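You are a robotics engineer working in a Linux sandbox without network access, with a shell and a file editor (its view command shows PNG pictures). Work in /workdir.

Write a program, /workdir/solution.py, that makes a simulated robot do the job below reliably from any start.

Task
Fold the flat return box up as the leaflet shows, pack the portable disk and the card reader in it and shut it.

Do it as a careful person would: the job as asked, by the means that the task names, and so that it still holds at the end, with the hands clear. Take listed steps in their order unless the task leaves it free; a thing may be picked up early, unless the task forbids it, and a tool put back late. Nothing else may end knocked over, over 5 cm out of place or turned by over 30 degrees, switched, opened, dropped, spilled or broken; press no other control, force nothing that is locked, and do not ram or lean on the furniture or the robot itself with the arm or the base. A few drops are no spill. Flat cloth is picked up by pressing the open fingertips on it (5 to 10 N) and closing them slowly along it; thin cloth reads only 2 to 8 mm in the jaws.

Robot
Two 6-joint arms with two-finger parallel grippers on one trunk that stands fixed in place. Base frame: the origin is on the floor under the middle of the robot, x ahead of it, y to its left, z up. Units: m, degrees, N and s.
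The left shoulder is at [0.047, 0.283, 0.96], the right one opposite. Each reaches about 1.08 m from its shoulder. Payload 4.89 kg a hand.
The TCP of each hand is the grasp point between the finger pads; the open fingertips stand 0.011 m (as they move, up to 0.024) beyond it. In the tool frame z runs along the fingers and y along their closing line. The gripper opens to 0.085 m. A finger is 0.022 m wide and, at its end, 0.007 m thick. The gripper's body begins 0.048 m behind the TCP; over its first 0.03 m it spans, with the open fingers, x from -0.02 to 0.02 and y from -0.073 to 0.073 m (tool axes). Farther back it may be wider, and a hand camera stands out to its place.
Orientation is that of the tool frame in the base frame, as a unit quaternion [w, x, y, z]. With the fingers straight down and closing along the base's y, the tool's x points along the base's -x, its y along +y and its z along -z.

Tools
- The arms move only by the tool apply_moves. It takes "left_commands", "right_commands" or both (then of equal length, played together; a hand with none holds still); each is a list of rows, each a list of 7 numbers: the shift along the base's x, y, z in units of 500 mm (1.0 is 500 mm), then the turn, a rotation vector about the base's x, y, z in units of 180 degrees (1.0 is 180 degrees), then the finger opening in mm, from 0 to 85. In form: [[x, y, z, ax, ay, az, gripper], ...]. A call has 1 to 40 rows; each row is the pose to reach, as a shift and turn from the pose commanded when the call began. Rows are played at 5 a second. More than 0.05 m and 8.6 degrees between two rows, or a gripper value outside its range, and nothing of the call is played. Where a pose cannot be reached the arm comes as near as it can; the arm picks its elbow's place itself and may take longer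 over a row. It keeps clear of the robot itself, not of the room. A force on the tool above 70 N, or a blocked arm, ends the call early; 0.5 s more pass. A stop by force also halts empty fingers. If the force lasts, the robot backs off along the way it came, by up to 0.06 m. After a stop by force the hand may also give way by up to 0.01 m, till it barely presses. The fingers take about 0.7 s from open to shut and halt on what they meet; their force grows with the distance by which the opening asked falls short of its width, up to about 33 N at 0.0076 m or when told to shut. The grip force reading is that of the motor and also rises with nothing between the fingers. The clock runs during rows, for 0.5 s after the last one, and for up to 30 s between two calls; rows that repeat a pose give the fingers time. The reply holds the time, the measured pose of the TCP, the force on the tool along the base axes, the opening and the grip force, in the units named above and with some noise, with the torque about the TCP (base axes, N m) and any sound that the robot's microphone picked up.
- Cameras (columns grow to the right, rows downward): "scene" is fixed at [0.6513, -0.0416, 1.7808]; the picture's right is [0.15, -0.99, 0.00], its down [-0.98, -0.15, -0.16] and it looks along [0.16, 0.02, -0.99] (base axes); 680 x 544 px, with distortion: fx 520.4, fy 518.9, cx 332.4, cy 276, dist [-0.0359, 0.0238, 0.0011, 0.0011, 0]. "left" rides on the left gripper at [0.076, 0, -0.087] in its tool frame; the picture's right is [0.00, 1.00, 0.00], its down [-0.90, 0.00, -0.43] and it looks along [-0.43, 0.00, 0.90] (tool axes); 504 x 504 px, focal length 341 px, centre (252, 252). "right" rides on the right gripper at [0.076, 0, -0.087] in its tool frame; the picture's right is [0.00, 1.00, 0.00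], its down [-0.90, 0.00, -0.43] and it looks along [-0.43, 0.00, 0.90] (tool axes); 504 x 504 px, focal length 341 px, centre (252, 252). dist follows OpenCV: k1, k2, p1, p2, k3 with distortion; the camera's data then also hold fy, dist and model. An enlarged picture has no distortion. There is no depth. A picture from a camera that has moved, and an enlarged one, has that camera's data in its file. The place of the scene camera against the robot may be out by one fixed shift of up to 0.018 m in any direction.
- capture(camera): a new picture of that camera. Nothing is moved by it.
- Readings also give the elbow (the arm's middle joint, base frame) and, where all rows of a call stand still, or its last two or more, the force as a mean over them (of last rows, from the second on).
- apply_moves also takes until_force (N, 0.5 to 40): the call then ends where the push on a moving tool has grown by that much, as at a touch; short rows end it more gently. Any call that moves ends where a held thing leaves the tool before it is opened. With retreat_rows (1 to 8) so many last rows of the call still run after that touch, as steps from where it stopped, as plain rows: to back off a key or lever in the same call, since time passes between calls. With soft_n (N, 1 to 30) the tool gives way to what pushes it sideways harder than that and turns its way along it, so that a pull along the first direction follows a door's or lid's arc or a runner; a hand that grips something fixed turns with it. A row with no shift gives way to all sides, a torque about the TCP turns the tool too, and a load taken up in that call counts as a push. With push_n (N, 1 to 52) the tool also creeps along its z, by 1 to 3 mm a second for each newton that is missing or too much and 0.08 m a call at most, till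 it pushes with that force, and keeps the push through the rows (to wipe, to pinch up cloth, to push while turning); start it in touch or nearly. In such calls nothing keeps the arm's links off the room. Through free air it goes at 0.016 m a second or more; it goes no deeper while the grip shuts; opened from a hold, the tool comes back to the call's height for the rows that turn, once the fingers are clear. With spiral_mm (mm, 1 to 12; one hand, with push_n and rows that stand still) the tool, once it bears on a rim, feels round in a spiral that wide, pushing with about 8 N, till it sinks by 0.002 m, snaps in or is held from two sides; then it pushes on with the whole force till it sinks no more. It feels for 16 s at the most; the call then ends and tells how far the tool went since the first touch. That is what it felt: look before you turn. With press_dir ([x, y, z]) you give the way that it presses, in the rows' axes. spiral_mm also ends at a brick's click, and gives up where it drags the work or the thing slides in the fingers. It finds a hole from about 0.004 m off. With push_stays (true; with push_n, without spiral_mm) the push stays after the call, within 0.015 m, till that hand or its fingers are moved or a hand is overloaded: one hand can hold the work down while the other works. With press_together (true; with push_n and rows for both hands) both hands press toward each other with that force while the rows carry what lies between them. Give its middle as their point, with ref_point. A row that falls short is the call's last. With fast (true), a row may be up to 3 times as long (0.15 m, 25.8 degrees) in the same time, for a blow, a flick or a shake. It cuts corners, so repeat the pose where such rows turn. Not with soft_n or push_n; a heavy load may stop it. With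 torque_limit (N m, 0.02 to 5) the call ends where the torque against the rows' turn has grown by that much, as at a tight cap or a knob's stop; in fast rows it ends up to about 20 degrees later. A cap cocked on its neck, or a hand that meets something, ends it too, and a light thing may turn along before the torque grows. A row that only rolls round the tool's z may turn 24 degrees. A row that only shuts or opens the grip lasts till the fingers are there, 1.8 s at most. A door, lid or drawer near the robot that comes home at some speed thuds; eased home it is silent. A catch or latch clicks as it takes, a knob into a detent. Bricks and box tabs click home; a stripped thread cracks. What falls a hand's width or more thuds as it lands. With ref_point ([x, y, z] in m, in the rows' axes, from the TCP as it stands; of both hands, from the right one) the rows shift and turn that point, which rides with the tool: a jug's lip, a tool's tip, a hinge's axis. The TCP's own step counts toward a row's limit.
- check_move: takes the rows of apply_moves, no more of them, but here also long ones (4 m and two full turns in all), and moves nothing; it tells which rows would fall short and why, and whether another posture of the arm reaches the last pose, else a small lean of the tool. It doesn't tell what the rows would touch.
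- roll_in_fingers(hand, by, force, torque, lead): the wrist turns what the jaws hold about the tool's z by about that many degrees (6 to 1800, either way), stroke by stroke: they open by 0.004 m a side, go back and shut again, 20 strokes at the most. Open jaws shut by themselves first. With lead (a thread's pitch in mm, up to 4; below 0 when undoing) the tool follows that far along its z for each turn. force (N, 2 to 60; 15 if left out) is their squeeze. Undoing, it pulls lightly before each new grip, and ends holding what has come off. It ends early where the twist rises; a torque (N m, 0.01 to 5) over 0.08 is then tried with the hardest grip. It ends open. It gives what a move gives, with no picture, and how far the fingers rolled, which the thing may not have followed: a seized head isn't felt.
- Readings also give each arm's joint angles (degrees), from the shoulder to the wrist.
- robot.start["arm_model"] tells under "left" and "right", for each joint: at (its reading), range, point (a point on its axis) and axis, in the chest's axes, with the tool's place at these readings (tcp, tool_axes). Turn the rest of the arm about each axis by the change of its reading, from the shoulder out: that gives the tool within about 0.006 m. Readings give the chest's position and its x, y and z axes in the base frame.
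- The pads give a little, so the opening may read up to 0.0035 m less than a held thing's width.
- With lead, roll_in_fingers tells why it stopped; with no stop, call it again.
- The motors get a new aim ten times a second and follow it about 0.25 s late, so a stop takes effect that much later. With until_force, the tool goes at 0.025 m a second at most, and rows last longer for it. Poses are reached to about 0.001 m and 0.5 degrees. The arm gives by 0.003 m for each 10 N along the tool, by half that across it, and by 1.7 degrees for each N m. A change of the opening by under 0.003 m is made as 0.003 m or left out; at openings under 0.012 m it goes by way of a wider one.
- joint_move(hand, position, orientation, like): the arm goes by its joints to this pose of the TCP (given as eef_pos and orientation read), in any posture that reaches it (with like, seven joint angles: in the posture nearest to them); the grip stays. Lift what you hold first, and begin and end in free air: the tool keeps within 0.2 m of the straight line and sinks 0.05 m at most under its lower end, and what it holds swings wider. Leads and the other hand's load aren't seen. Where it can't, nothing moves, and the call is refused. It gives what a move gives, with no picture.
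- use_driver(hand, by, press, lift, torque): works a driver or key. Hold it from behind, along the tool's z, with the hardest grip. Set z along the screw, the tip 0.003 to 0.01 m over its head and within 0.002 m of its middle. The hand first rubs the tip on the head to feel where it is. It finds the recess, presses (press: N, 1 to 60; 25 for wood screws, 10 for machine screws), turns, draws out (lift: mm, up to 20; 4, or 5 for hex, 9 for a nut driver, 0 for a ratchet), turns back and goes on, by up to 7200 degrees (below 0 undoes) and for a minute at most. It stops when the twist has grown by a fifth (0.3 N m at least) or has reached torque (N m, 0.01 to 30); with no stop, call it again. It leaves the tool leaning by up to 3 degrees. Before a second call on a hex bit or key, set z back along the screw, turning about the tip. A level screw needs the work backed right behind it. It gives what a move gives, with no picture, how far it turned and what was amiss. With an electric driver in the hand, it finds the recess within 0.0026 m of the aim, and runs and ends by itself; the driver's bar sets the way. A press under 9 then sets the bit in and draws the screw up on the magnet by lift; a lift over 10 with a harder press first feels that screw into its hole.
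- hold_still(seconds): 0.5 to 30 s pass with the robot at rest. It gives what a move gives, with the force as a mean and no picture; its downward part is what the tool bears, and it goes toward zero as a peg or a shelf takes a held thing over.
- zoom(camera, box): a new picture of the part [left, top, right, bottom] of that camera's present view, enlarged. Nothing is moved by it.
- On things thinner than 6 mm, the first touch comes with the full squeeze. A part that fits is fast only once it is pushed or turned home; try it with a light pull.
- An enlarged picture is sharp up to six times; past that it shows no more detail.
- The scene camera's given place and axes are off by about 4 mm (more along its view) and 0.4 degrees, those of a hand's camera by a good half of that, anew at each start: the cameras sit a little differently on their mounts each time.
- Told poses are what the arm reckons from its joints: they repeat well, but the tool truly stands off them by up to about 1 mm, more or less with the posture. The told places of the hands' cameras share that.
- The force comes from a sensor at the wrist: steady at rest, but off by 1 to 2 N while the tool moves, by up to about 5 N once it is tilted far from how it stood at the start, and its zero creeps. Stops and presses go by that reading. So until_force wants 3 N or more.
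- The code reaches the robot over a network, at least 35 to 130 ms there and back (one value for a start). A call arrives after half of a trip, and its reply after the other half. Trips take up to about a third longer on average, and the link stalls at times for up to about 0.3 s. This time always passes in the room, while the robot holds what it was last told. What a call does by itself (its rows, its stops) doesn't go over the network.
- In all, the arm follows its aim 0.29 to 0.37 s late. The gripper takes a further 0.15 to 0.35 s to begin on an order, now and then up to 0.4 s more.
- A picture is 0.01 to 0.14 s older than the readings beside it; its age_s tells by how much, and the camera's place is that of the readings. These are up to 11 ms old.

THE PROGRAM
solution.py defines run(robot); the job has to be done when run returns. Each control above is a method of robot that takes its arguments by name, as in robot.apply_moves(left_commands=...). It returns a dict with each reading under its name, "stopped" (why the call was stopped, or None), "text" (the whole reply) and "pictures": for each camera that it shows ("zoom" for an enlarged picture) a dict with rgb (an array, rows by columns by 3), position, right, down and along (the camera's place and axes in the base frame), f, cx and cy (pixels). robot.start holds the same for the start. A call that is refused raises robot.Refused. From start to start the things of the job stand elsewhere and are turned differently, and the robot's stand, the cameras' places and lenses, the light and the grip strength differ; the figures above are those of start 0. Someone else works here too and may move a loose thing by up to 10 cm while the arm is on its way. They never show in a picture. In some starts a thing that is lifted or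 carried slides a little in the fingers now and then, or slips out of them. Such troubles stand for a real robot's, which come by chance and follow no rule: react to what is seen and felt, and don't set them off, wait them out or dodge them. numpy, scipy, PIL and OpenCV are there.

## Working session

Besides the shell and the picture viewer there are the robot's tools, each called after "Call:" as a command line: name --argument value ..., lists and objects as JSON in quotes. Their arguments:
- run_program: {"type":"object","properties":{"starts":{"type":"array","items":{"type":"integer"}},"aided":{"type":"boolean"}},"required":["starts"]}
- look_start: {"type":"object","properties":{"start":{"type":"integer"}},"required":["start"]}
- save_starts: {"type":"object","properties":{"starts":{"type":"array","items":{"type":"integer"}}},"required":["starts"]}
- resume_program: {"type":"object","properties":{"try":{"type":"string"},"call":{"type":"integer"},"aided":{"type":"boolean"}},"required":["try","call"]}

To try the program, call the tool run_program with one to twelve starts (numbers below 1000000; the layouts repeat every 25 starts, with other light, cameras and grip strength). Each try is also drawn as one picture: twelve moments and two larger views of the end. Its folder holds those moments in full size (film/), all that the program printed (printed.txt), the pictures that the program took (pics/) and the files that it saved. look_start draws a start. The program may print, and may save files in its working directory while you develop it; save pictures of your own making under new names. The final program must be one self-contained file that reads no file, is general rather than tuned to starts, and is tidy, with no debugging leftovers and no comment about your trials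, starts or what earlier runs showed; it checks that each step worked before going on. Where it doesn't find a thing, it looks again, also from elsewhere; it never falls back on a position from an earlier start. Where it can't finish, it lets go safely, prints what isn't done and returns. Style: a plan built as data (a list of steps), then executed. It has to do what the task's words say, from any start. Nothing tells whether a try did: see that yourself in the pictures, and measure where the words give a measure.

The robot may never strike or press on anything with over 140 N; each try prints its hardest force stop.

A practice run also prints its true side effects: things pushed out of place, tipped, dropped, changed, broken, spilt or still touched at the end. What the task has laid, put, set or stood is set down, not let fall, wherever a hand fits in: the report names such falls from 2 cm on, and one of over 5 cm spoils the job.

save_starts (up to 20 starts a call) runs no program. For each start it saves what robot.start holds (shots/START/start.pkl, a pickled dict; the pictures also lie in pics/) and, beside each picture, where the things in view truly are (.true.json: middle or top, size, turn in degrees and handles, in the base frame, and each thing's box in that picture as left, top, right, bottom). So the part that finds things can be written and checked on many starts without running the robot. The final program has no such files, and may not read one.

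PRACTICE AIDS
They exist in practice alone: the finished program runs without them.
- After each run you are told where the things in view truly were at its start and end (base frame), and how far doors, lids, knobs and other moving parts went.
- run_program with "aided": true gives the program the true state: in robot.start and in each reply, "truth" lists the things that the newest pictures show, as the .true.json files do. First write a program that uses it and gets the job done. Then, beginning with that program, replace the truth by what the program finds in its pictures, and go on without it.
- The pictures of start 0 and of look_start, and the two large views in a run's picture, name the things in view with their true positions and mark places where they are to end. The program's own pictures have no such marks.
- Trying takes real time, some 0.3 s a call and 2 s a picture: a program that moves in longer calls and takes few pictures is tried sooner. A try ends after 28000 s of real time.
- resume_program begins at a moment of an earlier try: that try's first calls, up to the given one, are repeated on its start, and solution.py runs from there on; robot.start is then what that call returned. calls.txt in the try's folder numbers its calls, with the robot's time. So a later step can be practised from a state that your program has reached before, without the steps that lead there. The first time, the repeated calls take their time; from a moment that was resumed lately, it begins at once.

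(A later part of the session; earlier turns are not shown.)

Call:
run_program --starts '[1002,1005,1008,1009,1010,1011,1012,1013,1015,1016,1020,1024]'

```text
start 1002: the program ran to its end; ended at 704 s after 272 calls; force stops 0; side effects: none; picture: runs/058_start1002/film.png
truly, at the start (base frame, m): flat return box middle [0.764, 0.176, 0.741], turned -10.0 degrees; portable disk middle [0.844, -0.197, 0.748], turned -48.0 degrees; flat return box inside top [0.765, 0.178, 0.743], turned -10.0 degrees; card reader middle [0.714, -0.075, 0.748], turned -108.0 degrees; flat return box left lid wing middle [0.693, 0.396, 0.741], turned to 0.0 degrees (shut 90.0, open 0.0); flat return box left back ear middle [0.665, 0.297, 0.741], turned to 0.0 degrees (shut 90.0, open 0.0); flat return box lid middle [0.799, 0.374, 0.741], turned to 0.0 degrees (shut 90.0, open 0.0); flat return box lid flap middle [0.814, 0.466, 0.741], turned to 0.0 degrees (shut 90.0, open 0.0); flat return box back wall middle [0.782, 0.278, 0.741], turned to -0.0 degrees (shut 90.0, open 0.0); flat return box inner wall middle [0.737, 0.016, 0.741], turned to -0.0 degrees (shut 90.0, open 0.0); flat return box left side middle [0.648, 0.196, 0.741], turned to -0.0 degrees (shut 90.0, open 0.0); flat return box wall top middle [0.742, 0.045, 0.741], turned to -0.0 degrees (shut 90.0, open 0.0); flat return box front wall middle [0.747, 0.074, 0.741], turned to -0.0 degrees (shut 90.0, open 0.0); flat return box right lid wing middle [0.905, 0.359, 0.741], turned to 0.0 degrees (shut 90.0, open 0.0); flat return box left front ear middle [0.631, 0.095, 0.741], turned to -0.0 degrees (shut 90.0, open 0.0); flat return box right back ear middle [0.898, 0.257, 0.741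], turned to 0.0 degrees (shut 90.0, open 0.0)
truly, at the end (base frame, m): flat return box middle [0.741, 0.124, 0.741], turned 0.0 degrees; portable disk middle [0.789, 0.128, 0.751], turned -84.0 degrees; flat return box inside top [0.741, 0.126, 0.743], turned 0.0 degrees; card reader middle [0.717, 0.126, 0.751], turned 90.0 degrees; laser pickup middle [0.678, 0.75, 0.745], turned -80.0 degrees; flat return box left back ear middle [0.679, 0.198, 0.768], turned to 89.5 degrees (shut 90.0, open 0.0); flat return box left front ear middle [0.678, 0.051, 0.768], turned to 89.6 degrees (shut 90.0, open 0.0); spindle platter middle [0.778, 0.73, 0.745], turned -90.0 degrees; flat return box wall top middle [0.741, 0.05, 0.795], turned to 85.9 degrees (shut 90.0, open 0.0); flat return box back wall middle [0.742, 0.201, 0.768], turned to 88.8 degrees (shut 90.0, open 0.0); flat return box front wall middle [0.741, 0.047, 0.768], turned to 89.5 degrees (shut 90.0, open 0.0); flat return box inner wall middle [0.741, 0.054, 0.769], turned to 93.3 degrees (shut 90.0, open 0.0); flat return box lid flap middle [0.741, 0.058, 0.772], turned to 88.7 degrees (shut 90.0, open 0.0); flat return box left lid wing middle [0.653, 0.127, 0.774], turned to 88.0 degrees (shut 90.0, open 0.0); flat return box left side middle [0.649, 0.125, 0.768], turned to 89.6 degrees (shut 90.0, open 0.0); flat return box right back ear middle [0.804, 0.197, 0.768], turned to 89.5 degrees (shut 90.0, open 0.0)
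truly, parts that move: flat return box left lid wing turns from 90 (shut) to 0 (open) degrees: 0 at the start, 0 to 165.7 on the way, 88 at the end; flat return box left back ear turns from 90 (shut) to 0 (open) degrees: 0 at the start, -78.8 to 90.1 on the way, 89.5 at the end; flat return box lid turns from 90 (shut) to 0 (open) degrees: 0 at the start, -0.2 to 91.2 on the way, 91.2 at the end; flat return box lid flap turns from 90 (shut) to 0 (open) degrees: 0 at the start, 0 to 128.3 on the way, 88.7 at the end; flat return box back wall turns from 90 (shut) to 0 (open) degrees: -0 at the start, -1 to 90.5 on the way, 88.8 at the end; flat return box inner wall turns from 90 (shut) to 0 (open) degrees: -0 at the start, -0.1 to 125.5 on the way, 93.3 at the end; flat return box left side turns from 90 (shut) to 0 (open) degrees: -0 at the start, -0 to 161.8 on the way, 89.6 at the end; flat return box wall top turns from 90 (shut) to 0 (open) degrees: -0 at the start, -0 to 87.5 on the way, 85.9 at the end
Done.

start 1005: the program ran to its end; ended at 736 s after 272 calls; force stops 0; side effects: none; picture: runs/058_start1005/film.png
truly, at the start (base frame, m): flat return box middle [0.839, 0.11, 0.741], turned 26.0 degrees; portable disk middle [0.703, -0.127, 0.748], turned -49.0 degrees; flat return box inside top [0.838, 0.112, 0.743], turned 26.0 degrees; card reader middle [0.882, -0.159, 0.748], turned -65.0 degrees; flat return box left lid wing middle [0.653, 0.247, 0.741], turned to 0.0 degrees (shut 90.0, open 0.0); flat return box lid flap middle [0.71, 0.375, 0.741], turned to 0.0 degrees (shut 90.0, open 0.0); flat return box left back ear middle [0.688, 0.151, 0.741], turned to 0.0 degrees (shut 90.0, open 0.0); flat return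 box lid middle [0.751, 0.291, 0.741], turned to 0.0 degrees (shut 90.0, open 0.0); flat return box back wall middle [0.794, 0.203, 0.741], turned to -0.0 degrees (shut 90.0, open 0.0); flat return box left side middle [0.732, 0.058, 0.741], turned to -0.0 degrees (shut 90.0, open 0.0); flat return box right lid wing middle [0.846, 0.341, 0.741], turned to 0.0 degrees (shut 90.0, open 0.0)
truly, at the end (base frame, m): flat return box middle [0.743, 0.123, 0.741], turned 0.0 degrees; portable disk middle [0.789, 0.13, 0.751], turned -84.0 degrees; flat return box inside top [0.743, 0.125, 0.743], turned 0.0 degrees; card reader middle [0.718, 0.125, 0.751], turned -90.0 degrees; flat return box left back ear middle [0.681, 0.197, 0.768], turned to 89.6 degrees (shut 90.0, open 0.0); flat return box left front ear middle [0.681, 0.05, 0.768], turned to 89.6 degrees (shut 90.0, open 0.0); flat return box wall top middle [0.743, 0.05, 0.795], turned to 85.7 degrees (shut 90.0, open 0.0); flat return box back wall middle [0.743, 0.2, 0.768], turned to 89.1 degrees (shut 90.0, open 0.0); flat return box front wall middle [0.743, 0.047, 0.768], turned to 89.5 degrees (shut 90.0, open 0.0); flat return box inner wall middle [0.743, 0.054, 0.769], turned to 93.5 degrees (shut 90.0, open 0.0); flat return box lid flap middle [0.743, 0.057, 0.774], turned to 89.6 degrees (shut 90.0, open 0.0); flat return box left lid wing middle [0.655, 0.126, 0.775], turned to 88.0 degrees (shut 90.0, open 0.0); flat return box left side middle [0.651, 0.123, 0.768], turned to 89.4 degrees (shut 90.0, open 0.0)
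truly, parts that move: flat return box left lid wing turns from 90 (shut) to 0 (open) degrees: 0 at the start, 0 to 167.1 on the way, 88 at the end; flat return box lid flap turns from 90 (shut) to 0 (open) degrees: 0 at the start, 0 to 128.9 on the way, 89.6 at the end; flat return box left back ear turns from 90 (shut) to 0 (open) degrees: 0 at the start, -78.9 to 90.1 on the way, 89.6 at the end; flat return box lid turns from 90 (shut) to 0 (open) degrees: 0 at the start, -0.2 to 90.3 on the way, 90.3 at the end; flat return box back wall turns from 90 (shut) to 0 (open) degrees: -0 at the start, -1.1 to 90.5 on the way, 89.1 at the end; flat return box left side turns from 90 (shut) to 0 (open) degrees: -0 at the start, -0 to 161.5 on the way, 89.4 at the end; flat return box right lid wing turns from 90 (shut) to 0 (open) degrees: 0 at the start, 0 to 167 on the way, 87.9 at the end; flat return box left front ear turns from 90 (shut) to 0 (open) degrees: -0 at the start, -78.8 to 90.9 on the way, 89.6 at the end
Done.

start 1008: the program ran to its end; ended at 871 s after 315 calls; force stops 0; side effects: none; picture: runs/058_start1008/film.png
truly, at the start (base frame, m): flat return box middle [0.81, 0.241, 0.741], turned -148.0 degrees; portable disk middle [0.782, -0.095, 0.748], turned -90.0 degrees; flat return box inside top [0.811, 0.24, 0.743], turned -148.0 degrees; card reader middle [0.915, -0.113, 0.748], turned -31.0 degrees; flat return box right front ear middle [0.656, 0.265, 0.741], turned to -0.0 degrees (shut 90.0, open 0.0); flat return box right side middle [0.71, 0.179, 0.741], turned to -0.0 degrees (shut 90.0, open 0.0); flat return box inner wall middle [0.724, 0.379, 0.741], turned to -0.0 degrees (shut 90.0, open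 0.0); flat return box wall top middle [0.739, 0.354, 0.741], turned to -0.0 degrees (shut 90.0, open 0.0); flat return box front wall middle [0.755, 0.329, 0.741], turned to -0.0 degrees (shut 90.0, open 0.0); flat return box right back ear middle [0.765, 0.092, 0.741], turned to 0.0 degrees (shut 90.0, open 0.0)
truly, at the end (base frame, m): flat return box middle [0.769, 0.124, 0.741], turned 0.0 degrees; portable disk middle [0.814, 0.13, 0.751], turned -84.0 degrees; flat return box inside top [0.769, 0.125, 0.743], turned 0.0 degrees; card reader middle [0.742, 0.126, 0.751], turned 91.0 degrees; flat return box left back ear middle [0.706, 0.197, 0.768], turned to 89.5 degrees (shut 90.0, open 0.0); flat return box left front ear middle [0.707, 0.05, 0.768], turned to 89.6 degrees (shut 90.0, open 0.0); flat return box wall top middle [0.769, 0.05, 0.795], turned to 86.3 degrees (shut 90.0, open 0.0); flat return box back wall middle [0.768, 0.202, 0.768], turned to 87.5 degrees (shut 90.0, open 0.0); flat return box front wall middle [0.769, 0.047, 0.768], turned to 89.5 degrees (shut 90.0, open 0.0); flat return box lid flap middle [0.769, 0.059, 0.777], turned to 88.7 degrees (shut 90.0, open 0.0); flat return box inner wall middle [0.769, 0.054, 0.769], turned to 92.9 degrees (shut 90.0, open 0.0); flat return box left lid wing middle [0.681, 0.127, 0.777], turned to 88.0 degrees (shut 90.0, open 0.0)
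truly, parts that move: flat return box right front ear turns from 90 (shut) to 0 (open) degrees: -0 at the start, -78.2 to 90.2 on the way, 89.6 at the end; flat return box right side turns from 90 (shut) to 0 (open) degrees: -0 at the start, -0 to 161.1 on the way, 89.9 at the end; flat return box inner wall turns from 90 (shut) to 0 (open) degrees: -0 at the start, -0 to 127.8 on the way, 92.9 at the end; flat return box wall top turns from 90 (shut) to 0 (open) degrees: -0 at the start, -0 to 88.6 on the way, 86.3 at the end; flat return box front wall turns from 90 (shut) to 0 (open) degrees: -0 at the start, -0 to 90.6 on the way, 89.5 at the end; flat return box right back ear turns from 90 (shut) to 0 (open) degrees: 0 at the start, -73.5 to 90.1 on the way, 89.5 at the end; flat return box left front ear turns from 90 (shut) to 0 (open) degrees: -0 at the start, -78.8 to 90.1 on the way, 89.6 at the end; flat return box back wall turns from 90 (shut) to 0 (open) degrees: -0 at the start, -1.3 to 90.5 on the way, 87.5 at the end
Could not shut the box: the flap did not go in.
Done.

start 1009: the program ran to its end; ended at 718 s after 281 calls; force stops 0; side effects: none; picture: runs/058_start1009/film.png
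truly, at the start (base frame, m): flat return box middle [0.827, 0.224, 0.741], turned -2.0 degrees; portable disk middle [0.829, -0.18, 0.748], turned -21.0 degrees; flat return box inside top [0.827, 0.226, 0.743], turned -2.0 degrees; card reader middle [0.813, -0.044, 0.748], turned -60.0 degrees; flat return box left back ear middle [0.712, 0.33, 0.741], turned to 0.0 degrees (shut 90.0, open 0.0); flat return box left side middle [0.709, 0.228, 0.741], turned to 0.0 degrees (shut 90.0, open 0.0); flat return box left lid wing middle [0.726, 0.432, 0.741], turned to 0.0 degrees (shut 90.0, open 0.0); flat return box left front ear middle [0.706, 0.125, 0.741], turned to -0.0 degrees (shut 90.0, open 0.0); flat return box back wall middle [0.83, 0.327, 0.741], turned to -0.0 degrees (shut 90.0, open 0.0); flat return box lid middle [0.833, 0.425, 0.741], turned to 0.0 degrees (shut 90.0, open 0.0); flat return box front wall middle [0.824, 0.121, 0.741], turned to -0.0 degrees (shut 90.0, open 0.0); flat return box wall top middle [0.823, 0.091, 0.741], turned to -0.0 degrees (shut 90.0, open 0.0); flat return box lid flap middle [0.836, 0.519, 0.741], turned to 0.0 degrees (shut 90.0, open 0.0); flat return box inner wall middle [0.822, 0.061, 0.741], turned to -0.0 degrees (shut 90.0, open 0.0); flat return box right back ear middle [0.948, 0.323, 0.741], turned to 0.0 degrees (shut 90.0, open 0.0); flat return box right side middle [0.945, 0.22, 0.741], turned to 0.0 degrees (shut 90.0, open 0.0)
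truly, at the end (base frame, m): flat return box middle [0.769, 0.124, 0.741], turned 0.0 degrees; portable disk middle [0.818, 0.128, 0.751], turned -84.0 degrees; flat return box inside top [0.769, 0.126, 0.743], turned 0.0 degrees; card reader middle [0.746, 0.126, 0.751], turned -90.0 degrees; flat return box left back ear middle [0.707, 0.198, 0.768], turned to 89.5 degrees (shut 90.0, open 0.0); flat return box left front ear middle [0.707, 0.051, 0.768], turned to 89.6 degrees (shut 90.0, open 0.0); flat return box wall top middle [0.77, 0.051, 0.795], turned to 85.3 degrees (shut 90.0, open 0.0); flat return box back wall middle [0.769, 0.202, 0.768], turned to 88.7 degrees (shut 90.0, open 0.0); flat return box front wall middle [0.77, 0.048, 0.768], turned to 89.5 degrees (shut 90.0, open 0.0); flat return box inner wall middle [0.77, 0.055, 0.769], turned to 93.9 degrees (shut 90.0, open 0.0); flat return box lid flap middle [0.77, 0.059, 0.772], turned to 88.4 degrees (shut 90.0, open 0.0); flat return box left lid wing middle [0.682, 0.127, 0.774], turned to 88.0 degrees (shut 90.0, open 0.0)
truly, parts that move: flat return box left back ear turns from 90 (shut) to 0 (open) degrees: 0 at the start, -78.9 to 90.1 on the way, 89.5 at the end; flat return box left side turns from 90 (shut) to 0 (open) degrees: 0 at the start, 0 to 161.8 on the way, 89.3 at the end; flat return box left lid wing turns from 90 (shut) to 0 (open) degrees: 0 at the start, 0 to 166.3 on the way, 88 at the end; flat return box left front ear turns from 90 (shut) to 0 (open) degrees: -0 at the start, -78.9 to 90.1 on the way, 89.6 at the end; flat return box back wall turns from 90 (shut) to 0 (open) degrees: -0 at the start, -1.1 to 90.5 on the way, 88.7 at the end; flat return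 box lid turns from 90 (shut) to 0 (open) degrees: 0 at the start, -0.2 to 91.5 on the way, 91.5 at the end; flat return box front wall turns from 90 (shut) to 0 (open) degrees: -0 at the start, -0 to 90.5 on the way, 89.5 at the end; flat return box wall top turns from 90 (shut) to 0 (open) degrees: -0 at the start, -0 to 86.9 on the way, 85.3 at the end
Done.

start 1010: the program ran to its end; ended at 720 s after 276 calls; force stops 0; side effects: none; picture: runs/058_start1010/film.png
truly, at the start (base frame, m): flat return box middle [0.845, 0.191, 0.741], turned 14.0 degrees; portable disk middle [0.672, -0.184, 0.748], turned -106.0 degrees; flat return box inside top [0.844, 0.192, 0.743], turned 14.0 degrees; card reader middle [0.808, -0.078, 0.748], turned -69.0 degrees; flat return box left back ear middle [0.705, 0.262, 0.741], turned to 0.0 degrees (shut 90.0, open 0.0); flat return box left lid wing middle [0.691, 0.363, 0.741], turned to 0.0 degrees (shut 90.0, open 0.0); flat return box left side middle [0.73, 0.162, 0.741], turned to 0.0 degrees (shut 90.0, open 0.0); flat return box back wall middle [0.82, 0.291, 0.741], turned to -0.0 degrees (shut 90.0, open 0.0); flat return box lid middle [0.796, 0.386, 0.741], turned to 0.0 degrees (shut 90.0, open 0.0); flat return box left front ear middle [0.755, 0.063, 0.741], turned to -0.0 degrees (shut 90.0, open 0.0); flat return box lid flap middle [0.773, 0.477, 0.741], turned to 0.0 degrees (shut 90.0, open 0.0); flat return box front wall middle [0.87, 0.091, 0.741], turned to -0.0 degrees (shut 90.0, open 0.0); flat return box right lid wing middle [0.899, 0.415, 0.741], turned to 0.0 degrees (shut 90.0, open 0.0); flat return box right back ear middle [0.934, 0.319, 0.741], turned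 to 0.0 degrees (shut 90.0, open 0.0)
truly, at the end (base frame, m): flat return box middle [0.743, 0.124, 0.741], turned 0.0 degrees; portable disk middle [0.79, 0.129, 0.751], turned 96.0 degrees; flat return box inside top [0.743, 0.126, 0.743], turned 0.0 degrees; card reader middle [0.718, 0.127, 0.751], turned -90.0 degrees; flat return box left back ear middle [0.681, 0.198, 0.768], turned to 89.5 degrees (shut 90.0, open 0.0); flat return box left front ear middle [0.681, 0.051, 0.768], turned to 89.6 degrees (shut 90.0, open 0.0); flat return box wall top middle [0.743, 0.051, 0.795], turned to 88.5 degrees (shut 90.0, open 0.0); flat return box back wall middle [0.744, 0.202, 0.768], turned to 87.9 degrees (shut 90.0, open 0.0); flat return box front wall middle [0.743, 0.048, 0.768], turned to 89.5 degrees (shut 90.0, open 0.0); flat return box inner wall middle [0.743, 0.055, 0.769], turned to 90.8 degrees (shut 90.0, open 0.0); flat return box lid flap middle [0.743, 0.059, 0.774], turned to 88.1 degrees (shut 90.0, open 0.0); flat return box left lid wing middle [0.656, 0.128, 0.775], turned to 88.0 degrees (shut 90.0, open 0.0); flat return box left side middle [0.652, 0.125, 0.768], turned to 89.7 degrees (shut 90.0, open 0.0)
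truly, parts that move: flat return box left back ear turns from 90 (shut) to 0 (open) degrees: 0 at the start, -78.9 to 90.1 on the way, 89.5 at the end; flat return box left lid wing turns from 90 (shut) to 0 (open) degrees: 0 at the start, 0 to 165.4 on the way, 88 at the end; flat return box left side turns from 90 (shut) to 0 (open) degrees: 0 at the start, 0 to 161.6 on the way, 89.7 at the end; flat return box back wall turns from 90 (shut) to 0 (open) degrees: -0 at the start, -1 to 90.5 on the way, 87.9 at the end; flat return box lid turns from 90 (shut) to 0 (open) degrees: 0 at the start, -0.2 to 91.6 on the way, 91.6 at the end; flat return box left front ear turns from 90 (shut) to 0 (open) degrees: -0 at the start, -78.8 to 90.2 on the way, 89.6 at the end; flat return box lid flap turns from 90 (shut) to 0 (open) degrees: 0 at the start, 0 to 128.6 on the way, 88.1 at the end; flat return box front wall turns from 90 (shut) to 0 (open) degrees: -0 at the start, -0 to 90.5 on the way, 89.5 at the end
Done.

start 1011: the program ran to its end; ended at 737 s after 275 calls; force stops 0; side effects: none; picture: runs/058_start1011/film.png
truly, at the start (base frame, m): flat return box middle [0.77, -0.013, 0.741], turned -2.0 degrees; portable disk middle [0.711, -0.26, 0.748], turned 134.0 degrees; flat return box inside top [0.77, -0.011, 0.743], turned -2.0 degrees; card reader middle [0.895, -0.246, 0.748], turned 51.0 degrees; flat return box left back ear middle [0.655, 0.093, 0.741], turned to 0.0 degrees (shut 90.0, open 0.0); flat return box left lid wing middle [0.669, 0.195, 0.741], turned to 0.0 degrees (shut 90.0, open 0.0); flat return box left side middle [0.651, -0.009, 0.741], turned to 0.0 degrees (shut 90.0, open 0.0); flat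 return box inner wall middle [0.764, -0.175, 0.741], turned to -0.0 degrees (shut 90.0, open 0.0); flat return box back wall middle [0.773, 0.09, 0.741], turned to -0.0 degrees (shut 90.0, open 0.0); flat return box lid middle [0.776, 0.188, 0.741], turned to 0.0 degrees (shut 90.0, open 0.0); flat return box wall top middle [0.765, -0.146, 0.741], turned to -0.0 degrees (shut 90.0, open 0.0); flat return box left front ear middle [0.648, -0.112, 0.741], turned to -0.0 degrees (shut 90.0, open 0.0); flat return box front wall middle [0.766, -0.116, 0.741], turned to -0.0 degrees (shut 90.0, open 0.0); flat return box lid flap middle [0.779, 0.282, 0.741], turned to 0.0 degrees (shut 90.0, open 0.0); flat return box right front ear middle [0.884, -0.119, 0.741], turned to -0.0 degrees (shut 90.0, open 0.0); flat return box right lid wing middle [0.883, 0.188, 0.741], turned to 0.0 degrees (shut 90.0, open 0.0)
truly, at the end (base frame, m): flat return box middle [0.744, 0.125, 0.741], turned 0.0 degrees; portable disk middle [0.792, 0.129, 0.751], turned 96.0 degrees; flat return box inside top [0.744, 0.127, 0.743], turned 0.0 degrees; card reader middle [0.72, 0.127, 0.751], turned 90.0 degrees; laser pickup middle [0.678, 0.65, 0.745], turned -80.0 degrees; spindle platter middle [0.778, 0.63, 0.745], turned -90.0 degrees; flat return box left back ear middle [0.682, 0.199, 0.768], turned to 89.8 degrees (shut 90.0, open 0.0); flat return box left front ear middle [0.681, 0.052, 0.768], turned to 89.6 degrees (shut 90.0, open 0.0); flat return box wall top middle [0.743, 0.051, 0.795], turned to 87.6 degrees (shut 90.0, open 0.0); flat return box back wall middle [0.744, 0.201, 0.768], turned to 90.3 degrees (shut 90.0, open 0.0); flat return box front wall middle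 [0.743, 0.048, 0.768], turned to 89.5 degrees (shut 90.0, open 0.0); flat return box inner wall middle [0.743, 0.055, 0.769], turned to 91.6 degrees (shut 90.0, open 0.0); flat return box lid flap middle [0.743, 0.058, 0.773], turned to 90.5 degrees (shut 90.0, open 0.0); flat return box left lid wing middle [0.656, 0.127, 0.774], turned to 88.0 degrees (shut 90.0, open 0.0); flat return box left side middle [0.652, 0.125, 0.768], turned to 89.8 degrees (shut 90.0, open 0.0)
truly, parts that move: flat return box left back ear turns from 90 (shut) to 0 (open) degrees: 0 at the start, -78.9 to 90.1 on the way, 89.8 at the end; flat return box left lid wing turns from 90 (shut) to 0 (open) degrees: 0 at the start, 0 to 166.2 on the way, 88 at the end; flat return box left side turns from 90 (shut) to 0 (open) degrees: 0 at the start, 0 to 161.6 on the way, 89.8 at the end; flat return box inner wall turns from 90 (shut) to 0 (open) degrees: -0 at the start, -0.2 to 126 on the way, 91.6 at the end; flat return box back wall turns from 90 (shut) to 0 (open) degrees: -0 at the start, -1 to 90.5 on the way, 90.3 at the end; flat return box lid turns from 90 (shut) to 0 (open) degrees: 0 at the start, -0.2 to 89.7 on the way, 89.7 at the end; flat return box wall top turns from 90 (shut) to 0 (open) degrees: -0 at the start, -0 to 89.4 on the way, 87.6 at the end; flat return box left front ear turns from 90 (shut) to 0 (open) degrees: -0 at the start, -78.9 to 90.1 on the way, 89.6 at the end
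Done.

start 1012: the program ran to its end; ended at 733 s after 277 calls; force stops 0; side effects: none; picture: runs/058_start1012/film.png
truly, at the start (base frame, m): flat return box middle [0.824, 0.169, 0.741], turned 7.0 degrees; portable disk middle [0.7, -0.188, 0.748], turned 78.0 degrees; flat return box inside top [0.824, 0.171, 0.743], turned 7.0 degrees; card reader middle [0.891, -0.192, 0.748], turned 177.0 degrees; flat return box left back ear middle [0.695, 0.256, 0.741], turned to 0.0 degrees (shut 90.0, open 0.0); flat return box left side middle [0.707, 0.154, 0.741], turned to -0.0 degrees (shut 90.0, open 0.0); flat return box left lid wing middle [0.693, 0.358, 0.741], turned to 0.0 degrees (shut 90.0, open 0.0); flat return box back wall middle [0.812, 0.271, 0.741], turned to -0.0 degrees (shut 90.0, open 0.0); flat return box left front ear middle [0.72, 0.052, 0.741], turned to -0.0 degrees (shut 90.0, open 0.0); flat return box lid middle [0.799, 0.369, 0.741], turned to 0.0 degrees (shut 90.0, open 0.0); flat return box front wall middle [0.837, 0.066, 0.741], turned to -0.0 degrees (shut 90.0, open 0.0); flat return box wall top middle [0.841, 0.037, 0.741], turned to -0.0 degrees (shut 90.0, open 0.0); flat return box lid flap middle [0.788, 0.461, 0.741], turned to 0.0 degrees (shut 90.0, open 0.0); flat return box right back ear middle [0.929, 0.285, 0.741], turned to 0.0 degrees (shut 90.0, open 0.0); flat return box inner wall middle [0.845, 0.008, 0.741], turned to -0.0 degrees (shut 90.0, open 0.0); flat return box right side middle [0.942, 0.184, 0.741], turned to -0.0 degrees (shut 90.0, open 0.0)
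truly, at the end (base frame, m): flat return box middle [0.743, 0.125, 0.741], turned 0.0 degrees; portable disk middle [0.791, 0.128, 0.751], turned -85.0 degrees; flat return box inside top [0.743, 0.127, 0.743], turned 0.0 degrees; card reader middle [0.718, 0.126, 0.751], turned -89.0 degrees; flat return box left back ear middle [0.681, 0.198, 0.768], turned to 89.4 degrees (shut 90.0, open 0.0); flat return box left front ear middle [0.681, 0.051, 0.768], turned to 89.6 degrees (shut 90.0, open 0.0); flat return box wall top middle [0.744, 0.051, 0.795], turned to 86.0 degrees (shut 90.0, open 0.0); flat return box back wall middle [0.743, 0.203, 0.768], turned to 87.3 degrees (shut 90.0, open 0.0); flat return box front wall middle [0.744, 0.048, 0.768], turned to 89.5 degrees (shut 90.0, open 0.0); flat return box lid flap middle [0.744, 0.06, 0.782], turned to 90.1 degrees (shut 90.0, open 0.0); flat return box inner wall middle [0.744, 0.055, 0.769], turned to 93.2 degrees (shut 90.0, open 0.0); flat return box left lid wing middle [0.656, 0.127, 0.779], turned to 88.0 degrees (shut 90.0, open 0.0); flat return box left side middle [0.652, 0.124, 0.768], turned to 89.7 degrees (shut 90.0, open 0.0); flat return box right back ear middle [0.805, 0.199, 0.768], turned to 89.4 degrees (shut 90.0, open 0.0)
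truly, parts that move: flat return box left back ear turns from 90 (shut) to 0 (open) degrees: 0 at the start, -78.8 to 90.1 on the way, 89.4 at the end; flat return box left side turns from 90 (shut) to 0 (open) degrees: -0 at the start, -0 to 161.6 on the way, 89.7 at the end; flat return box left lid wing turns from 90 (shut) to 0 (open) degrees: 0 at the start, 0 to 166 on the way, 88 at the end; flat return box back wall turns from 90 (shut) to 0 (open) degrees: -0 at the start, -1.1 to 90.5 on the way, 87.3 at the end; flat return box left front ear turns from 90 (shut) to 0 (open) degrees: -0 at the start, -78.8 to 90.2 on the way, 89.6 at the end; flat return box lid turns from 90 (shut) to 0 (open) degrees: 0 at the start, -0.2 to 89.6 on the way, 88.9 at the end; flat return box front wall turns from 90 (shut) to 0 (open) degrees: -0 at the start, -0 to 90.5 on the way, 89.5 at the end; flat return box wall top turns from 90 (shut) to 0 (open) degrees: -0 at the start, -0 to 87.8 on the way, 86 at the end
Done.

start 1013: the program ran to its end; ended at 715 s after 275 calls; force stops 0; side effects: none; picture: runs/058_start1013/film.png
truly, at the start (base frame, m): flat return box middle [0.764, 0.148, 0.741], turned -1.0 degrees; portable disk middle [0.914, -0.212, 0.748], turned 140.0 degrees; flat return box inside top [0.764, 0.149, 0.743], turned -1.0 degrees; card reader middle [0.721, -0.103, 0.748], turned -17.0 degrees; flat return box inner wall middle [0.762, -0.015, 0.741], turned to -0.0 degrees (shut 90.0, open 0.0); flat return box left front ear middle [0.645, 0.047, 0.741], turned to -0.0 degrees (shut 90.0, open 0.0); flat return box left back ear middle [0.648, 0.252, 0.741], turned to 0.0 degrees (shut 90.0, open 0.0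); flat return box wall top middle [0.762, 0.015, 0.741], turned to -0.0 degrees (shut 90.0, open 0.0); flat return box left lid wing middle [0.66, 0.354, 0.741], turned to 0.0 degrees (shut 90.0, open 0.0); flat return box left side middle [0.646, 0.15, 0.741], turned to 0.0 degrees (shut 90.0, open 0.0); flat return box front wall middle [0.763, 0.044, 0.741], turned to -0.0 degrees (shut 90.0, open 0.0); flat return box back wall middle [0.766, 0.251, 0.741], turned to -0.0 degrees (shut 90.0, open 0.0); flat return box lid middle [0.767, 0.349, 0.741], turned to 0.0 degrees (shut 90.0, open 0.0); flat return box right front ear middle [0.881, 0.043, 0.741], turned to -0.0 degrees (shut 90.0, open 0.0); flat return box lid flap middle [0.769, 0.442, 0.741], turned to 0.0 degrees (shut 90.0, open 0.0)
truly, at the end (base frame, m): flat return box middle [0.741, 0.124, 0.741], turned 0.0 degrees; portable disk middle [0.787, 0.13, 0.751], turned -84.0 degrees; flat return box inside top [0.741, 0.125, 0.743], turned 0.0 degrees; card reader middle [0.716, 0.125, 0.751], turned -90.0 degrees; flat return box left back ear middle [0.678, 0.197, 0.768], turned to 89.5 degrees (shut 90.0, open 0.0); flat return box left front ear middle [0.678, 0.05, 0.768], turned to 89.6 degrees (shut 90.0, open 0.0); flat return box wall top middle [0.741, 0.05, 0.795], turned to 86.3 degrees (shut 90.0, open 0.0); flat return box back wall middle [0.741, 0.201, 0.768], turned to 88.0 degrees (shut 90.0, open 0.0); flat return box front wall middle [0.741, 0.047, 0.768], turned to 89.5 degrees (shut 90.0, open 0.0); flat return box inner wall middle [0.741, 0.054, 0.769], turned to 92.9 degrees (shut 90.0, open 0.0); flat return box lid flap middle [0.741, 0.058, 0.774], turned to 88.4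 degrees (shut 90.0, open 0.0); flat return box left lid wing middle [0.653, 0.127, 0.775], turned to 88.0 degrees (shut 90.0, open 0.0); flat return box left side middle [0.649, 0.124, 0.768], turned to 89.5 degrees (shut 90.0, open 0.0); flat return box right back ear middle [0.803, 0.197, 0.768], turned to 89.5 degrees (shut 90.0, open 0.0)
truly, parts that move: flat return box inner wall turns from 90 (shut) to 0 (open) degrees: -0 at the start, -0.1 to 125.4 on the way, 92.9 at the end; flat return box left front ear turns from 90 (shut) to 0 (open) degrees: -0 at the start, -78.8 to 90 on the way, 89.6 at the end; flat return box left back ear turns from 90 (shut) to 0 (open) degrees: 0 at the start, -78.8 to 90.1 on the way, 89.5 at the end; flat return box wall top turns from 90 (shut) to 0 (open) degrees: -0 at the start, -0 to 88 on the way, 86.3 at the end; flat return box left lid wing turns from 90 (shut) to 0 (open) degrees: 0 at the start, 0 to 165.6 on the way, 88 at the end; flat return box left side turns from 90 (shut) to 0 (open) degrees: 0 at the start, 0 to 161.8 on the way, 89.5 at the end; flat return box front wall turns from 90 (shut) to 0 (open) degrees: -0 at the start, -0 to 90.5 on the way, 89.5 at the end; flat return box back wall turns from 90 (shut) to 0 (open) degrees: -0 at the start, -1.1 to 90.5 on the way, 88 at the end
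Done.

start 1015: the program ran to its end; ended at 802 s after 309 calls; force stops 0; side effects: none; picture: runs/058_start1015/film.png
truly, at the start (base frame, m): flat return box middle [0.75, 0.15, 0.741], turned -6.0 degrees; portable disk middle [0.728, -0.127, 0.748], turned -137.0 degrees; flat return box inside top [0.75, 0.152, 0.743], turned -6.0 degrees; card reader middle [0.963, -0.145, 0.748], turned -138.0 degrees; flat return box left back ear middle [0.643, 0.265, 0.741], turned to 0.0 degrees (shut 90.0, open 0.0); flat return box left side middle [0.632, 0.163, 0.741], turned to 0.0 degrees (shut 90.0, open 0.0); flat return box back wall middle [0.761, 0.253, 0.741], turned to -0.0 degrees (shut 90.0, open 0.0); flat return box left lid wing middle [0.664, 0.365, 0.741], turned to 0.0 degrees (shut 90.0, open 0.0); flat return box lid middle [0.771, 0.351, 0.741], turned to 0.0 degrees (shut 90.0, open 0.0); flat return box left front ear middle [0.622, 0.061, 0.741], turned to -0.0 degrees (shut 90.0, open 0.0); flat return box front wall middle [0.739, 0.048, 0.741], turned to -0.0 degrees (shut 90.0, open 0.0); flat return box right back ear middle [0.878, 0.24, 0.741], turned to 0.0 degrees (shut 90.0, open 0.0); flat return box wall top middle [0.736, 0.018, 0.741], turned to -0.0 degrees (shut 90.0, open 0.0); flat return box right side middle [0.868, 0.138, 0.741], turned to 0.0 degrees (shut 90.0, open 0.0); flat return box lid flap middle [0.78, 0.444, 0.741], turned to 0.0 degrees (shut 90.0, open 0.0); flat return box right lid wing middle [0.878, 0.343, 0.741], turned to 0.0 degrees (shut 90.0, open 0.0)
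truly, at the end (base frame, m): flat return box middle [0.745, 0.123, 0.741], turned 1.0 degrees; portable disk middle [0.792, 0.127, 0.751], turned 97.0 degrees; flat return box inside top [0.745, 0.124, 0.743], turned 1.0 degrees; card reader middle [0.721, 0.125, 0.751], turned 91.0 degrees; laser pickup middle [0.678, 0.75, 0.745], turned -80.0 degrees; flat return box left back ear middle [0.682, 0.195, 0.768], turned to 89.6 degrees (shut 90.0, open 0.0); flat return box left front ear middle [0.684, 0.048, 0.768], turned to 89.6 degrees (shut 90.0, open 0.0); spindle platter middle [0.778, 0.73, 0.745], turned -90.0 degrees; flat return box wall top middle [0.746, 0.049, 0.795], turned to 87.0 degrees (shut 90.0, open 0.0); flat return box back wall middle [0.744, 0.199, 0.768], turned to 89.9 degrees (shut 90.0, open 0.0); flat return box front wall middle [0.746, 0.046, 0.768], turned to 89.5 degrees (shut 90.0, open 0.0); flat return box inner wall middle [0.746, 0.053, 0.769], turned to 92.2 degrees (shut 90.0, open 0.0); flat return box lid flap middle [0.746, 0.056, 0.772], turned to 89.9 degrees (shut 90.0, open 0.0); flat return box left lid wing middle [0.658, 0.123, 0.774], turned to 88.0 degrees (shut 90.0, open 0.0)
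truly, parts that move: flat return box left back ear turns from 90 (shut) to 0 (open) degrees: 0 at the start, -78.8 to 90.1 on the way, 89.6 at the end; flat return box left side turns from 90 (shut) to 0 (open) degrees: 0 at the start, 0 to 161.7 on the way, 89.5 at the end; flat return box back wall turns from 90 (shut) to 0 (open) degrees: -0 at the start, -1 to 90.5 on the way, 89.9 at the end; flat return box left lid wing turns from 90 (shut) to 0 (open) degrees: 0 at the start, 0 to 165.6 on the way, 88 at the end; flat return box lid turns from 90 (shut) to 0 (open) degrees: 0 at the start, -0.2 to 90.3 on the way, 90.3 at the end; flat return box left front ear turns from 90 (shut) to 0 (open) degrees: -0 at the start, -78.8 to 90.2 on the way, 89.6 at the end; flat return box front wall turns from 90 (shut) to 0 (open) degrees: -0 at the start, -0 to 90.5 on the way, 89.5 at the end; flat return box right back ear turns from 90 (shut) to 0 (open) degrees: 0 at the start, -78.2 to 90.1 on the way, 89.7 at the end
Could not pack the card reader: stopped in row 16 (right hand): the held thing left the tool; the commanded pose is now the measured one.
Could not shut the box: the flap did not go in.
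Done.

start 1016: the program ran to its end; ended at 877 s after 316 calls; force stops 0; side effects: none; picture: runs/058_start1016/film.png
truly, at the start (base frame, m): flat return box middle [0.812, 0.09, 0.741], turned 1.0 degrees; portable disk middle [0.843, -0.249, 0.748], turned -138.0 degrees; flat return box inside top [0.812, 0.091, 0.743], turned 1.0 degrees; card reader middle [1.024, -0.328, 0.748], turned -61.0 degrees; flat return box left side middle [0.693, 0.088, 0.741], turned to 0.0 degrees (shut 90.0, open 0.0); flat return box left back ear middle [0.692, 0.191, 0.741], turned to 0.0 degrees (shut 90.0, open 0.0); flat return box left front ear middle [0.695, -0.014, 0.741], turned to -0.0 degrees (shut 90.0, open 0.0); flat return box left lid wing middle [0.702, 0.293, 0.741], turned to 0.0 degrees (shut 90.0, open 0.0); flat return box back wall middle [0.81, 0.193, 0.741], turned to -0.0 degrees (shut 90.0, open 0.0)
truly, at the end (base frame, m): flat return box middle [0.77, 0.123, 0.741], turned 0.0 degrees; portable disk middle [0.818, 0.126, 0.751], turned 96.0 degrees; flat return box inside top [0.77, 0.125, 0.743], turned 0.0 degrees; card reader middle [0.746, 0.124, 0.751], turned 90.0 degrees; spindle platter middle [0.828, 0.63, 0.745], turned -90.0 degrees; flat return box left back ear middle [0.708, 0.197, 0.768], turned to 89.5 degrees (shut 90.0, open 0.0); flat return box left front ear middle [0.708, 0.05, 0.768], turned to 89.6 degrees (shut 90.0, open 0.0); flat return box wall top middle [0.771, 0.05, 0.795], turned to 88.5 degrees (shut 90.0, open 0.0); flat return box back wall middle [0.77, 0.201, 0.768], turned to 87.6 degrees (shut 90.0, open 0.0); flat return box front wall middle [0.771, 0.047,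 0.768], turned to 89.5 degrees (shut 90.0, open 0.0); flat return box inner wall middle [0.771, 0.054, 0.769], turned to 90.7 degrees (shut 90.0, open 0.0); flat return box lid flap middle [0.77, 0.058, 0.773], turned to 87.7 degrees (shut 90.0, open 0.0); flat return box left lid wing middle [0.682, 0.127, 0.775], turned to 88.1 degrees (shut 90.0, open 0.0)
truly, parts that move: flat return box left side turns from 90 (shut) to 0 (open) degrees: 0 at the start, 0 to 161.7 on the way, 90 at the end; flat return box left back ear turns from 90 (shut) to 0 (open) degrees: 0 at the start, -78.9 to 90.1 on the way, 89.5 at the end; flat return box left front ear turns from 90 (shut) to 0 (open) degrees: -0 at the start, -78.8 to 90.2 on the way, 89.6 at the end; flat return box left lid wing turns from 90 (shut) to 0 (open) degrees: 0 at the start, 0 to 166 on the way, 88.1 at the end; flat return box back wall turns from 90 (shut) to 0 (open) degrees: -0 at the start, -1.1 to 90.5 on the way, 87.6 at the end; flat return box lid flap turns from 90 (shut) to 0 (open) degrees: 0 at the start, 0 to 129.1 on the way, 87.7 at the end; flat return box lid turns from 90 (shut) to 0 (open) degrees: 0 at the start, -0.2 to 92 on the way, 92 at the end; flat return box inner wall turns from 90 (shut) to 0 (open) degrees: -0 at the start, -0.3 to 125.8 on the way, 90.7 at the end
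Could not shut the box: the flap did not go in.
Could not shut the box: the flap did not go in.
Done.

start 1020: the program ran to its end; ended at 709 s after 270 calls; force stops 0; side effects: none; picture: runs/058_start1020/film.png
truly, at the start (base frame, m): flat return box middle [0.833, 0.095, 0.741], turned 16.0 degrees; portable disk middle [0.72, -0.093, 0.748], turned -47.0 degrees; flat return box inside top [0.832, 0.096, 0.743], turned 16.0 degrees; card reader middle [0.928, -0.181, 0.748], turned 98.0 degrees; flat return box left lid wing middle [0.674, 0.262, 0.741], turned to 0.0 degrees (shut 90.0, open 0.0); flat return box lid flap middle [0.753, 0.378, 0.741], turned to 0.0 degrees (shut 90.0, open 0.0); flat return box lid middle [0.778, 0.288, 0.741], turned to 0.0 degrees (shut 90.0, open 0.0); flat return box left back ear middle [0.691, 0.161, 0.741], turned to 0.0 degrees (shut 90.0, open 0.0); flat return box back wall middle [0.805, 0.194, 0.741], turned to -0.0 degrees (shut 90.0, open 0.0); flat return box right lid wing middle [0.881, 0.321, 0.741], turned to 0.0 degrees (shut 90.0, open 0.0); flat return box left side middle [0.719, 0.063, 0.741], turned to -0.0 degrees (shut 90.0, open 0.0); flat return box right back ear middle [0.919, 0.225, 0.741], turned to 0.0 degrees (shut 90.0, open 0.0); flat return box left front ear middle [0.747, -0.036, 0.741], turned to -0.0 degrees (shut 90.0, open 0.0)
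truly, at the end (base frame, m): flat return box middle [0.743, 0.123, 0.741], turned 0.0 degrees; portable disk middle [0.792, 0.125, 0.751], turned -87.0 degrees; flat return box inside top [0.743, 0.125, 0.743], turned 0.0 degrees; card reader middle [0.721, 0.127, 0.751], turned 90.0 degrees; laser pickup middle [0.678, 0.75, 0.745], turned -80.0 degrees; flat return box left back ear middle [0.682, 0.197, 0.768], turned to 89.7 degrees (shut 90.0, open 0.0); flat return box left front ear middle [0.681, 0.05, 0.768], turned to 89.6 degrees (shut 90.0, open 0.0); spindle platter middle [0.778, 0.73, 0.745], turned -90.0 degrees; flat return box wall top middle [0.743, 0.05, 0.795], turned to 86.3 degrees (shut 90.0, open 0.0); flat return box back wall middle [0.744, 0.2, 0.768], turned to 90.2 degrees (shut 90.0, open 0.0); flat return box front wall middle [0.743, 0.046, 0.768], turned to 89.5 degrees (shut 90.0, open 0.0); flat return box inner wall middle [0.743, 0.054, 0.769], turned to 92.9 degrees (shut 90.0, open 0.0); flat return box lid flap middle [0.743, 0.057, 0.772], turned to 90.1 degrees (shut 90.0, open 0.0); flat return box left lid wing middle [0.656, 0.125, 0.774], turned to 88.0 degrees (shut 90.0, open 0.0); flat return box left side middle [0.652, 0.124, 0.768], turned to 89.7 degrees (shut 90.0, open 0.0)
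truly, parts that move: flat return box left lid wing turns from 90 (shut) to 0 (open) degrees: 0 at the start, 0 to 167 on the way, 88 at the end; flat return box lid flap turns from 90 (shut) to 0 (open) degrees: 0 at the start, 0 to 131.7 on the way, 90.1 at the end; flat return box lid turns from 90 (shut) to 0 (open) degrees: 0 at the start, -0.2 to 90.1 on the way, 90.1 at the end; flat return box left back ear turns from 90 (shut) to 0 (open) degrees: 0 at the start, -78.9 to 90.1 on the way, 89.7 at the end; flat return box back wall turns from 90 (shut) to 0 (open) degrees: -0 at the start, -1 to 90.5 on the way, 90.2 at the end; flat return box right lid wing turns from 90 (shut) to 0 (open) degrees: 0 at the start, 0 to 166.8 on the way, 87.9 at the end; flat return box left side turns from 90 (shut) to 0 (open) degrees: -0 at the start, -0 to 161.6 on the way, 89.7 at the end; flat return box right back ear turns from 90 (shut) to 0 (open) degrees: 0 at the start, -78.4 to 90.1 on the way, 89.7 at the end
Done.

start 1024: the program ran to its end; ended at 690 s after 271 calls; force stops 0; side effects: none; picture: runs/058_start1024/film.png
truly, at the start (base frame, m): flat return box middle [0.817, 0.16, 0.741], turned 20.0 degrees; portable disk middle [0.868, -0.084, 0.748], turned 170.0 degrees; flat return box inside top [0.816, 0.161, 0.743], turned 20.0 degrees; card reader middle [0.747, -0.113, 0.748], turned -15.0 degrees; flat return box left lid wing middle [0.646, 0.315, 0.741], turned to 0.0 degrees (shut 90.0, open 0.0); flat return box left back ear middle [0.671, 0.216, 0.741], turned to 0.0 degrees (shut 90.0, open 0.0); flat return box lid middle [0.747, 0.349, 0.741], turned to -0.0 degrees (shut 90.0, open 0.0); flat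 return box back wall middle [0.781, 0.257, 0.741], turned to -0.0 degrees (shut 90.0, open 0.0); flat return box lid flap middle [0.715, 0.437, 0.741], turned to 0.0 degrees (shut 90.0, open 0.0); flat return box left side middle [0.706, 0.119, 0.741], turned to 0.0 degrees (shut 90.0, open 0.0); flat return box left front ear middle [0.741, 0.023, 0.741], turned to -0.0 degrees (shut 90.0, open 0.0); flat return box right lid wing middle [0.847, 0.389, 0.741], turned to 0.0 degrees (shut 90.0, open 0.0); flat return box right back ear middle [0.892, 0.297, 0.741], turned to 0.0 degrees (shut 90.0, open 0.0); flat return box inner wall middle [0.873, 0.007, 0.741], turned to -0.0 degrees (shut 90.0, open 0.0); flat return box wall top middle [0.862, 0.035, 0.741], turned to -0.0 degrees (shut 90.0, open 0.0); flat return box front wall middle [0.852, 0.063, 0.741], turned to -0.0 degrees (shut 90.0, open 0.0)
truly, at the end (base frame, m): flat return box middle [0.768, 0.123, 0.741], turned 0.0 degrees; portable disk middle [0.816, 0.128, 0.751], turned -85.0 degrees; flat return box inside top [0.768, 0.125, 0.743], turned 0.0 degrees; card reader middle [0.743, 0.124, 0.751], turned -89.0 degrees; flat return box left back ear middle [0.706, 0.197, 0.768], turned to 89.9 degrees (shut 90.0, open 0.0); flat return box left front ear middle [0.706, 0.05, 0.768], turned to 89.6 degrees (shut 90.0, open 0.0); flat return box wall top middle [0.768, 0.05, 0.795], turned to 87.2 degrees (shut 90.0, open 0.0); flat return box back wall middle [0.768, 0.2, 0.768], turned to 90.4 degrees (shut 90.0, open 0.0); flat return box front wall middle [0.768, 0.047, 0.768], turned to 89.5 degrees (shut 90.0, open 0.0); flat return box inner wall middle [0.768, 0.054, 0.769], turned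 to 92.0 degrees (shut 90.0, open 0.0); flat return box lid flap middle [0.768, 0.057, 0.772], turned to 90.4 degrees (shut 90.0, open 0.0)
truly, parts that move: flat return box left lid wing turns from 90 (shut) to 0 (open) degrees: 0 at the start, 0 to 167.7 on the way, 88 at the end; flat return box left back ear turns from 90 (shut) to 0 (open) degrees: 0 at the start, -78.8 to 90.1 on the way, 89.9 at the end; flat return box lid turns from 90 (shut) to 0 (open) degrees: -0 at the start, -0.3 to 89.9 on the way, 89.9 at the end; flat return box back wall turns from 90 (shut) to 0 (open) degrees: -0 at the start, -1.3 to 90.5 on the way, 90.4 at the end; flat return box lid flap turns from 90 (shut) to 0 (open) degrees: 0 at the start, 0 to 129.6 on the way, 90.4 at the end; flat return box left side turns from 90 (shut) to 0 (open) degrees: 0 at the start, 0 to 161.6 on the way, 89.4 at the end; flat return box left front ear turns from 90 (shut) to 0 (open) degrees: -0 at the start, -78.9 to 90.6 on the way, 89.6 at the end; flat return box right lid wing turns from 90 (shut) to 0 (open) degrees: 0 at the start, 0 to 167.1 on the way, 87.9 at the end
Done.
```

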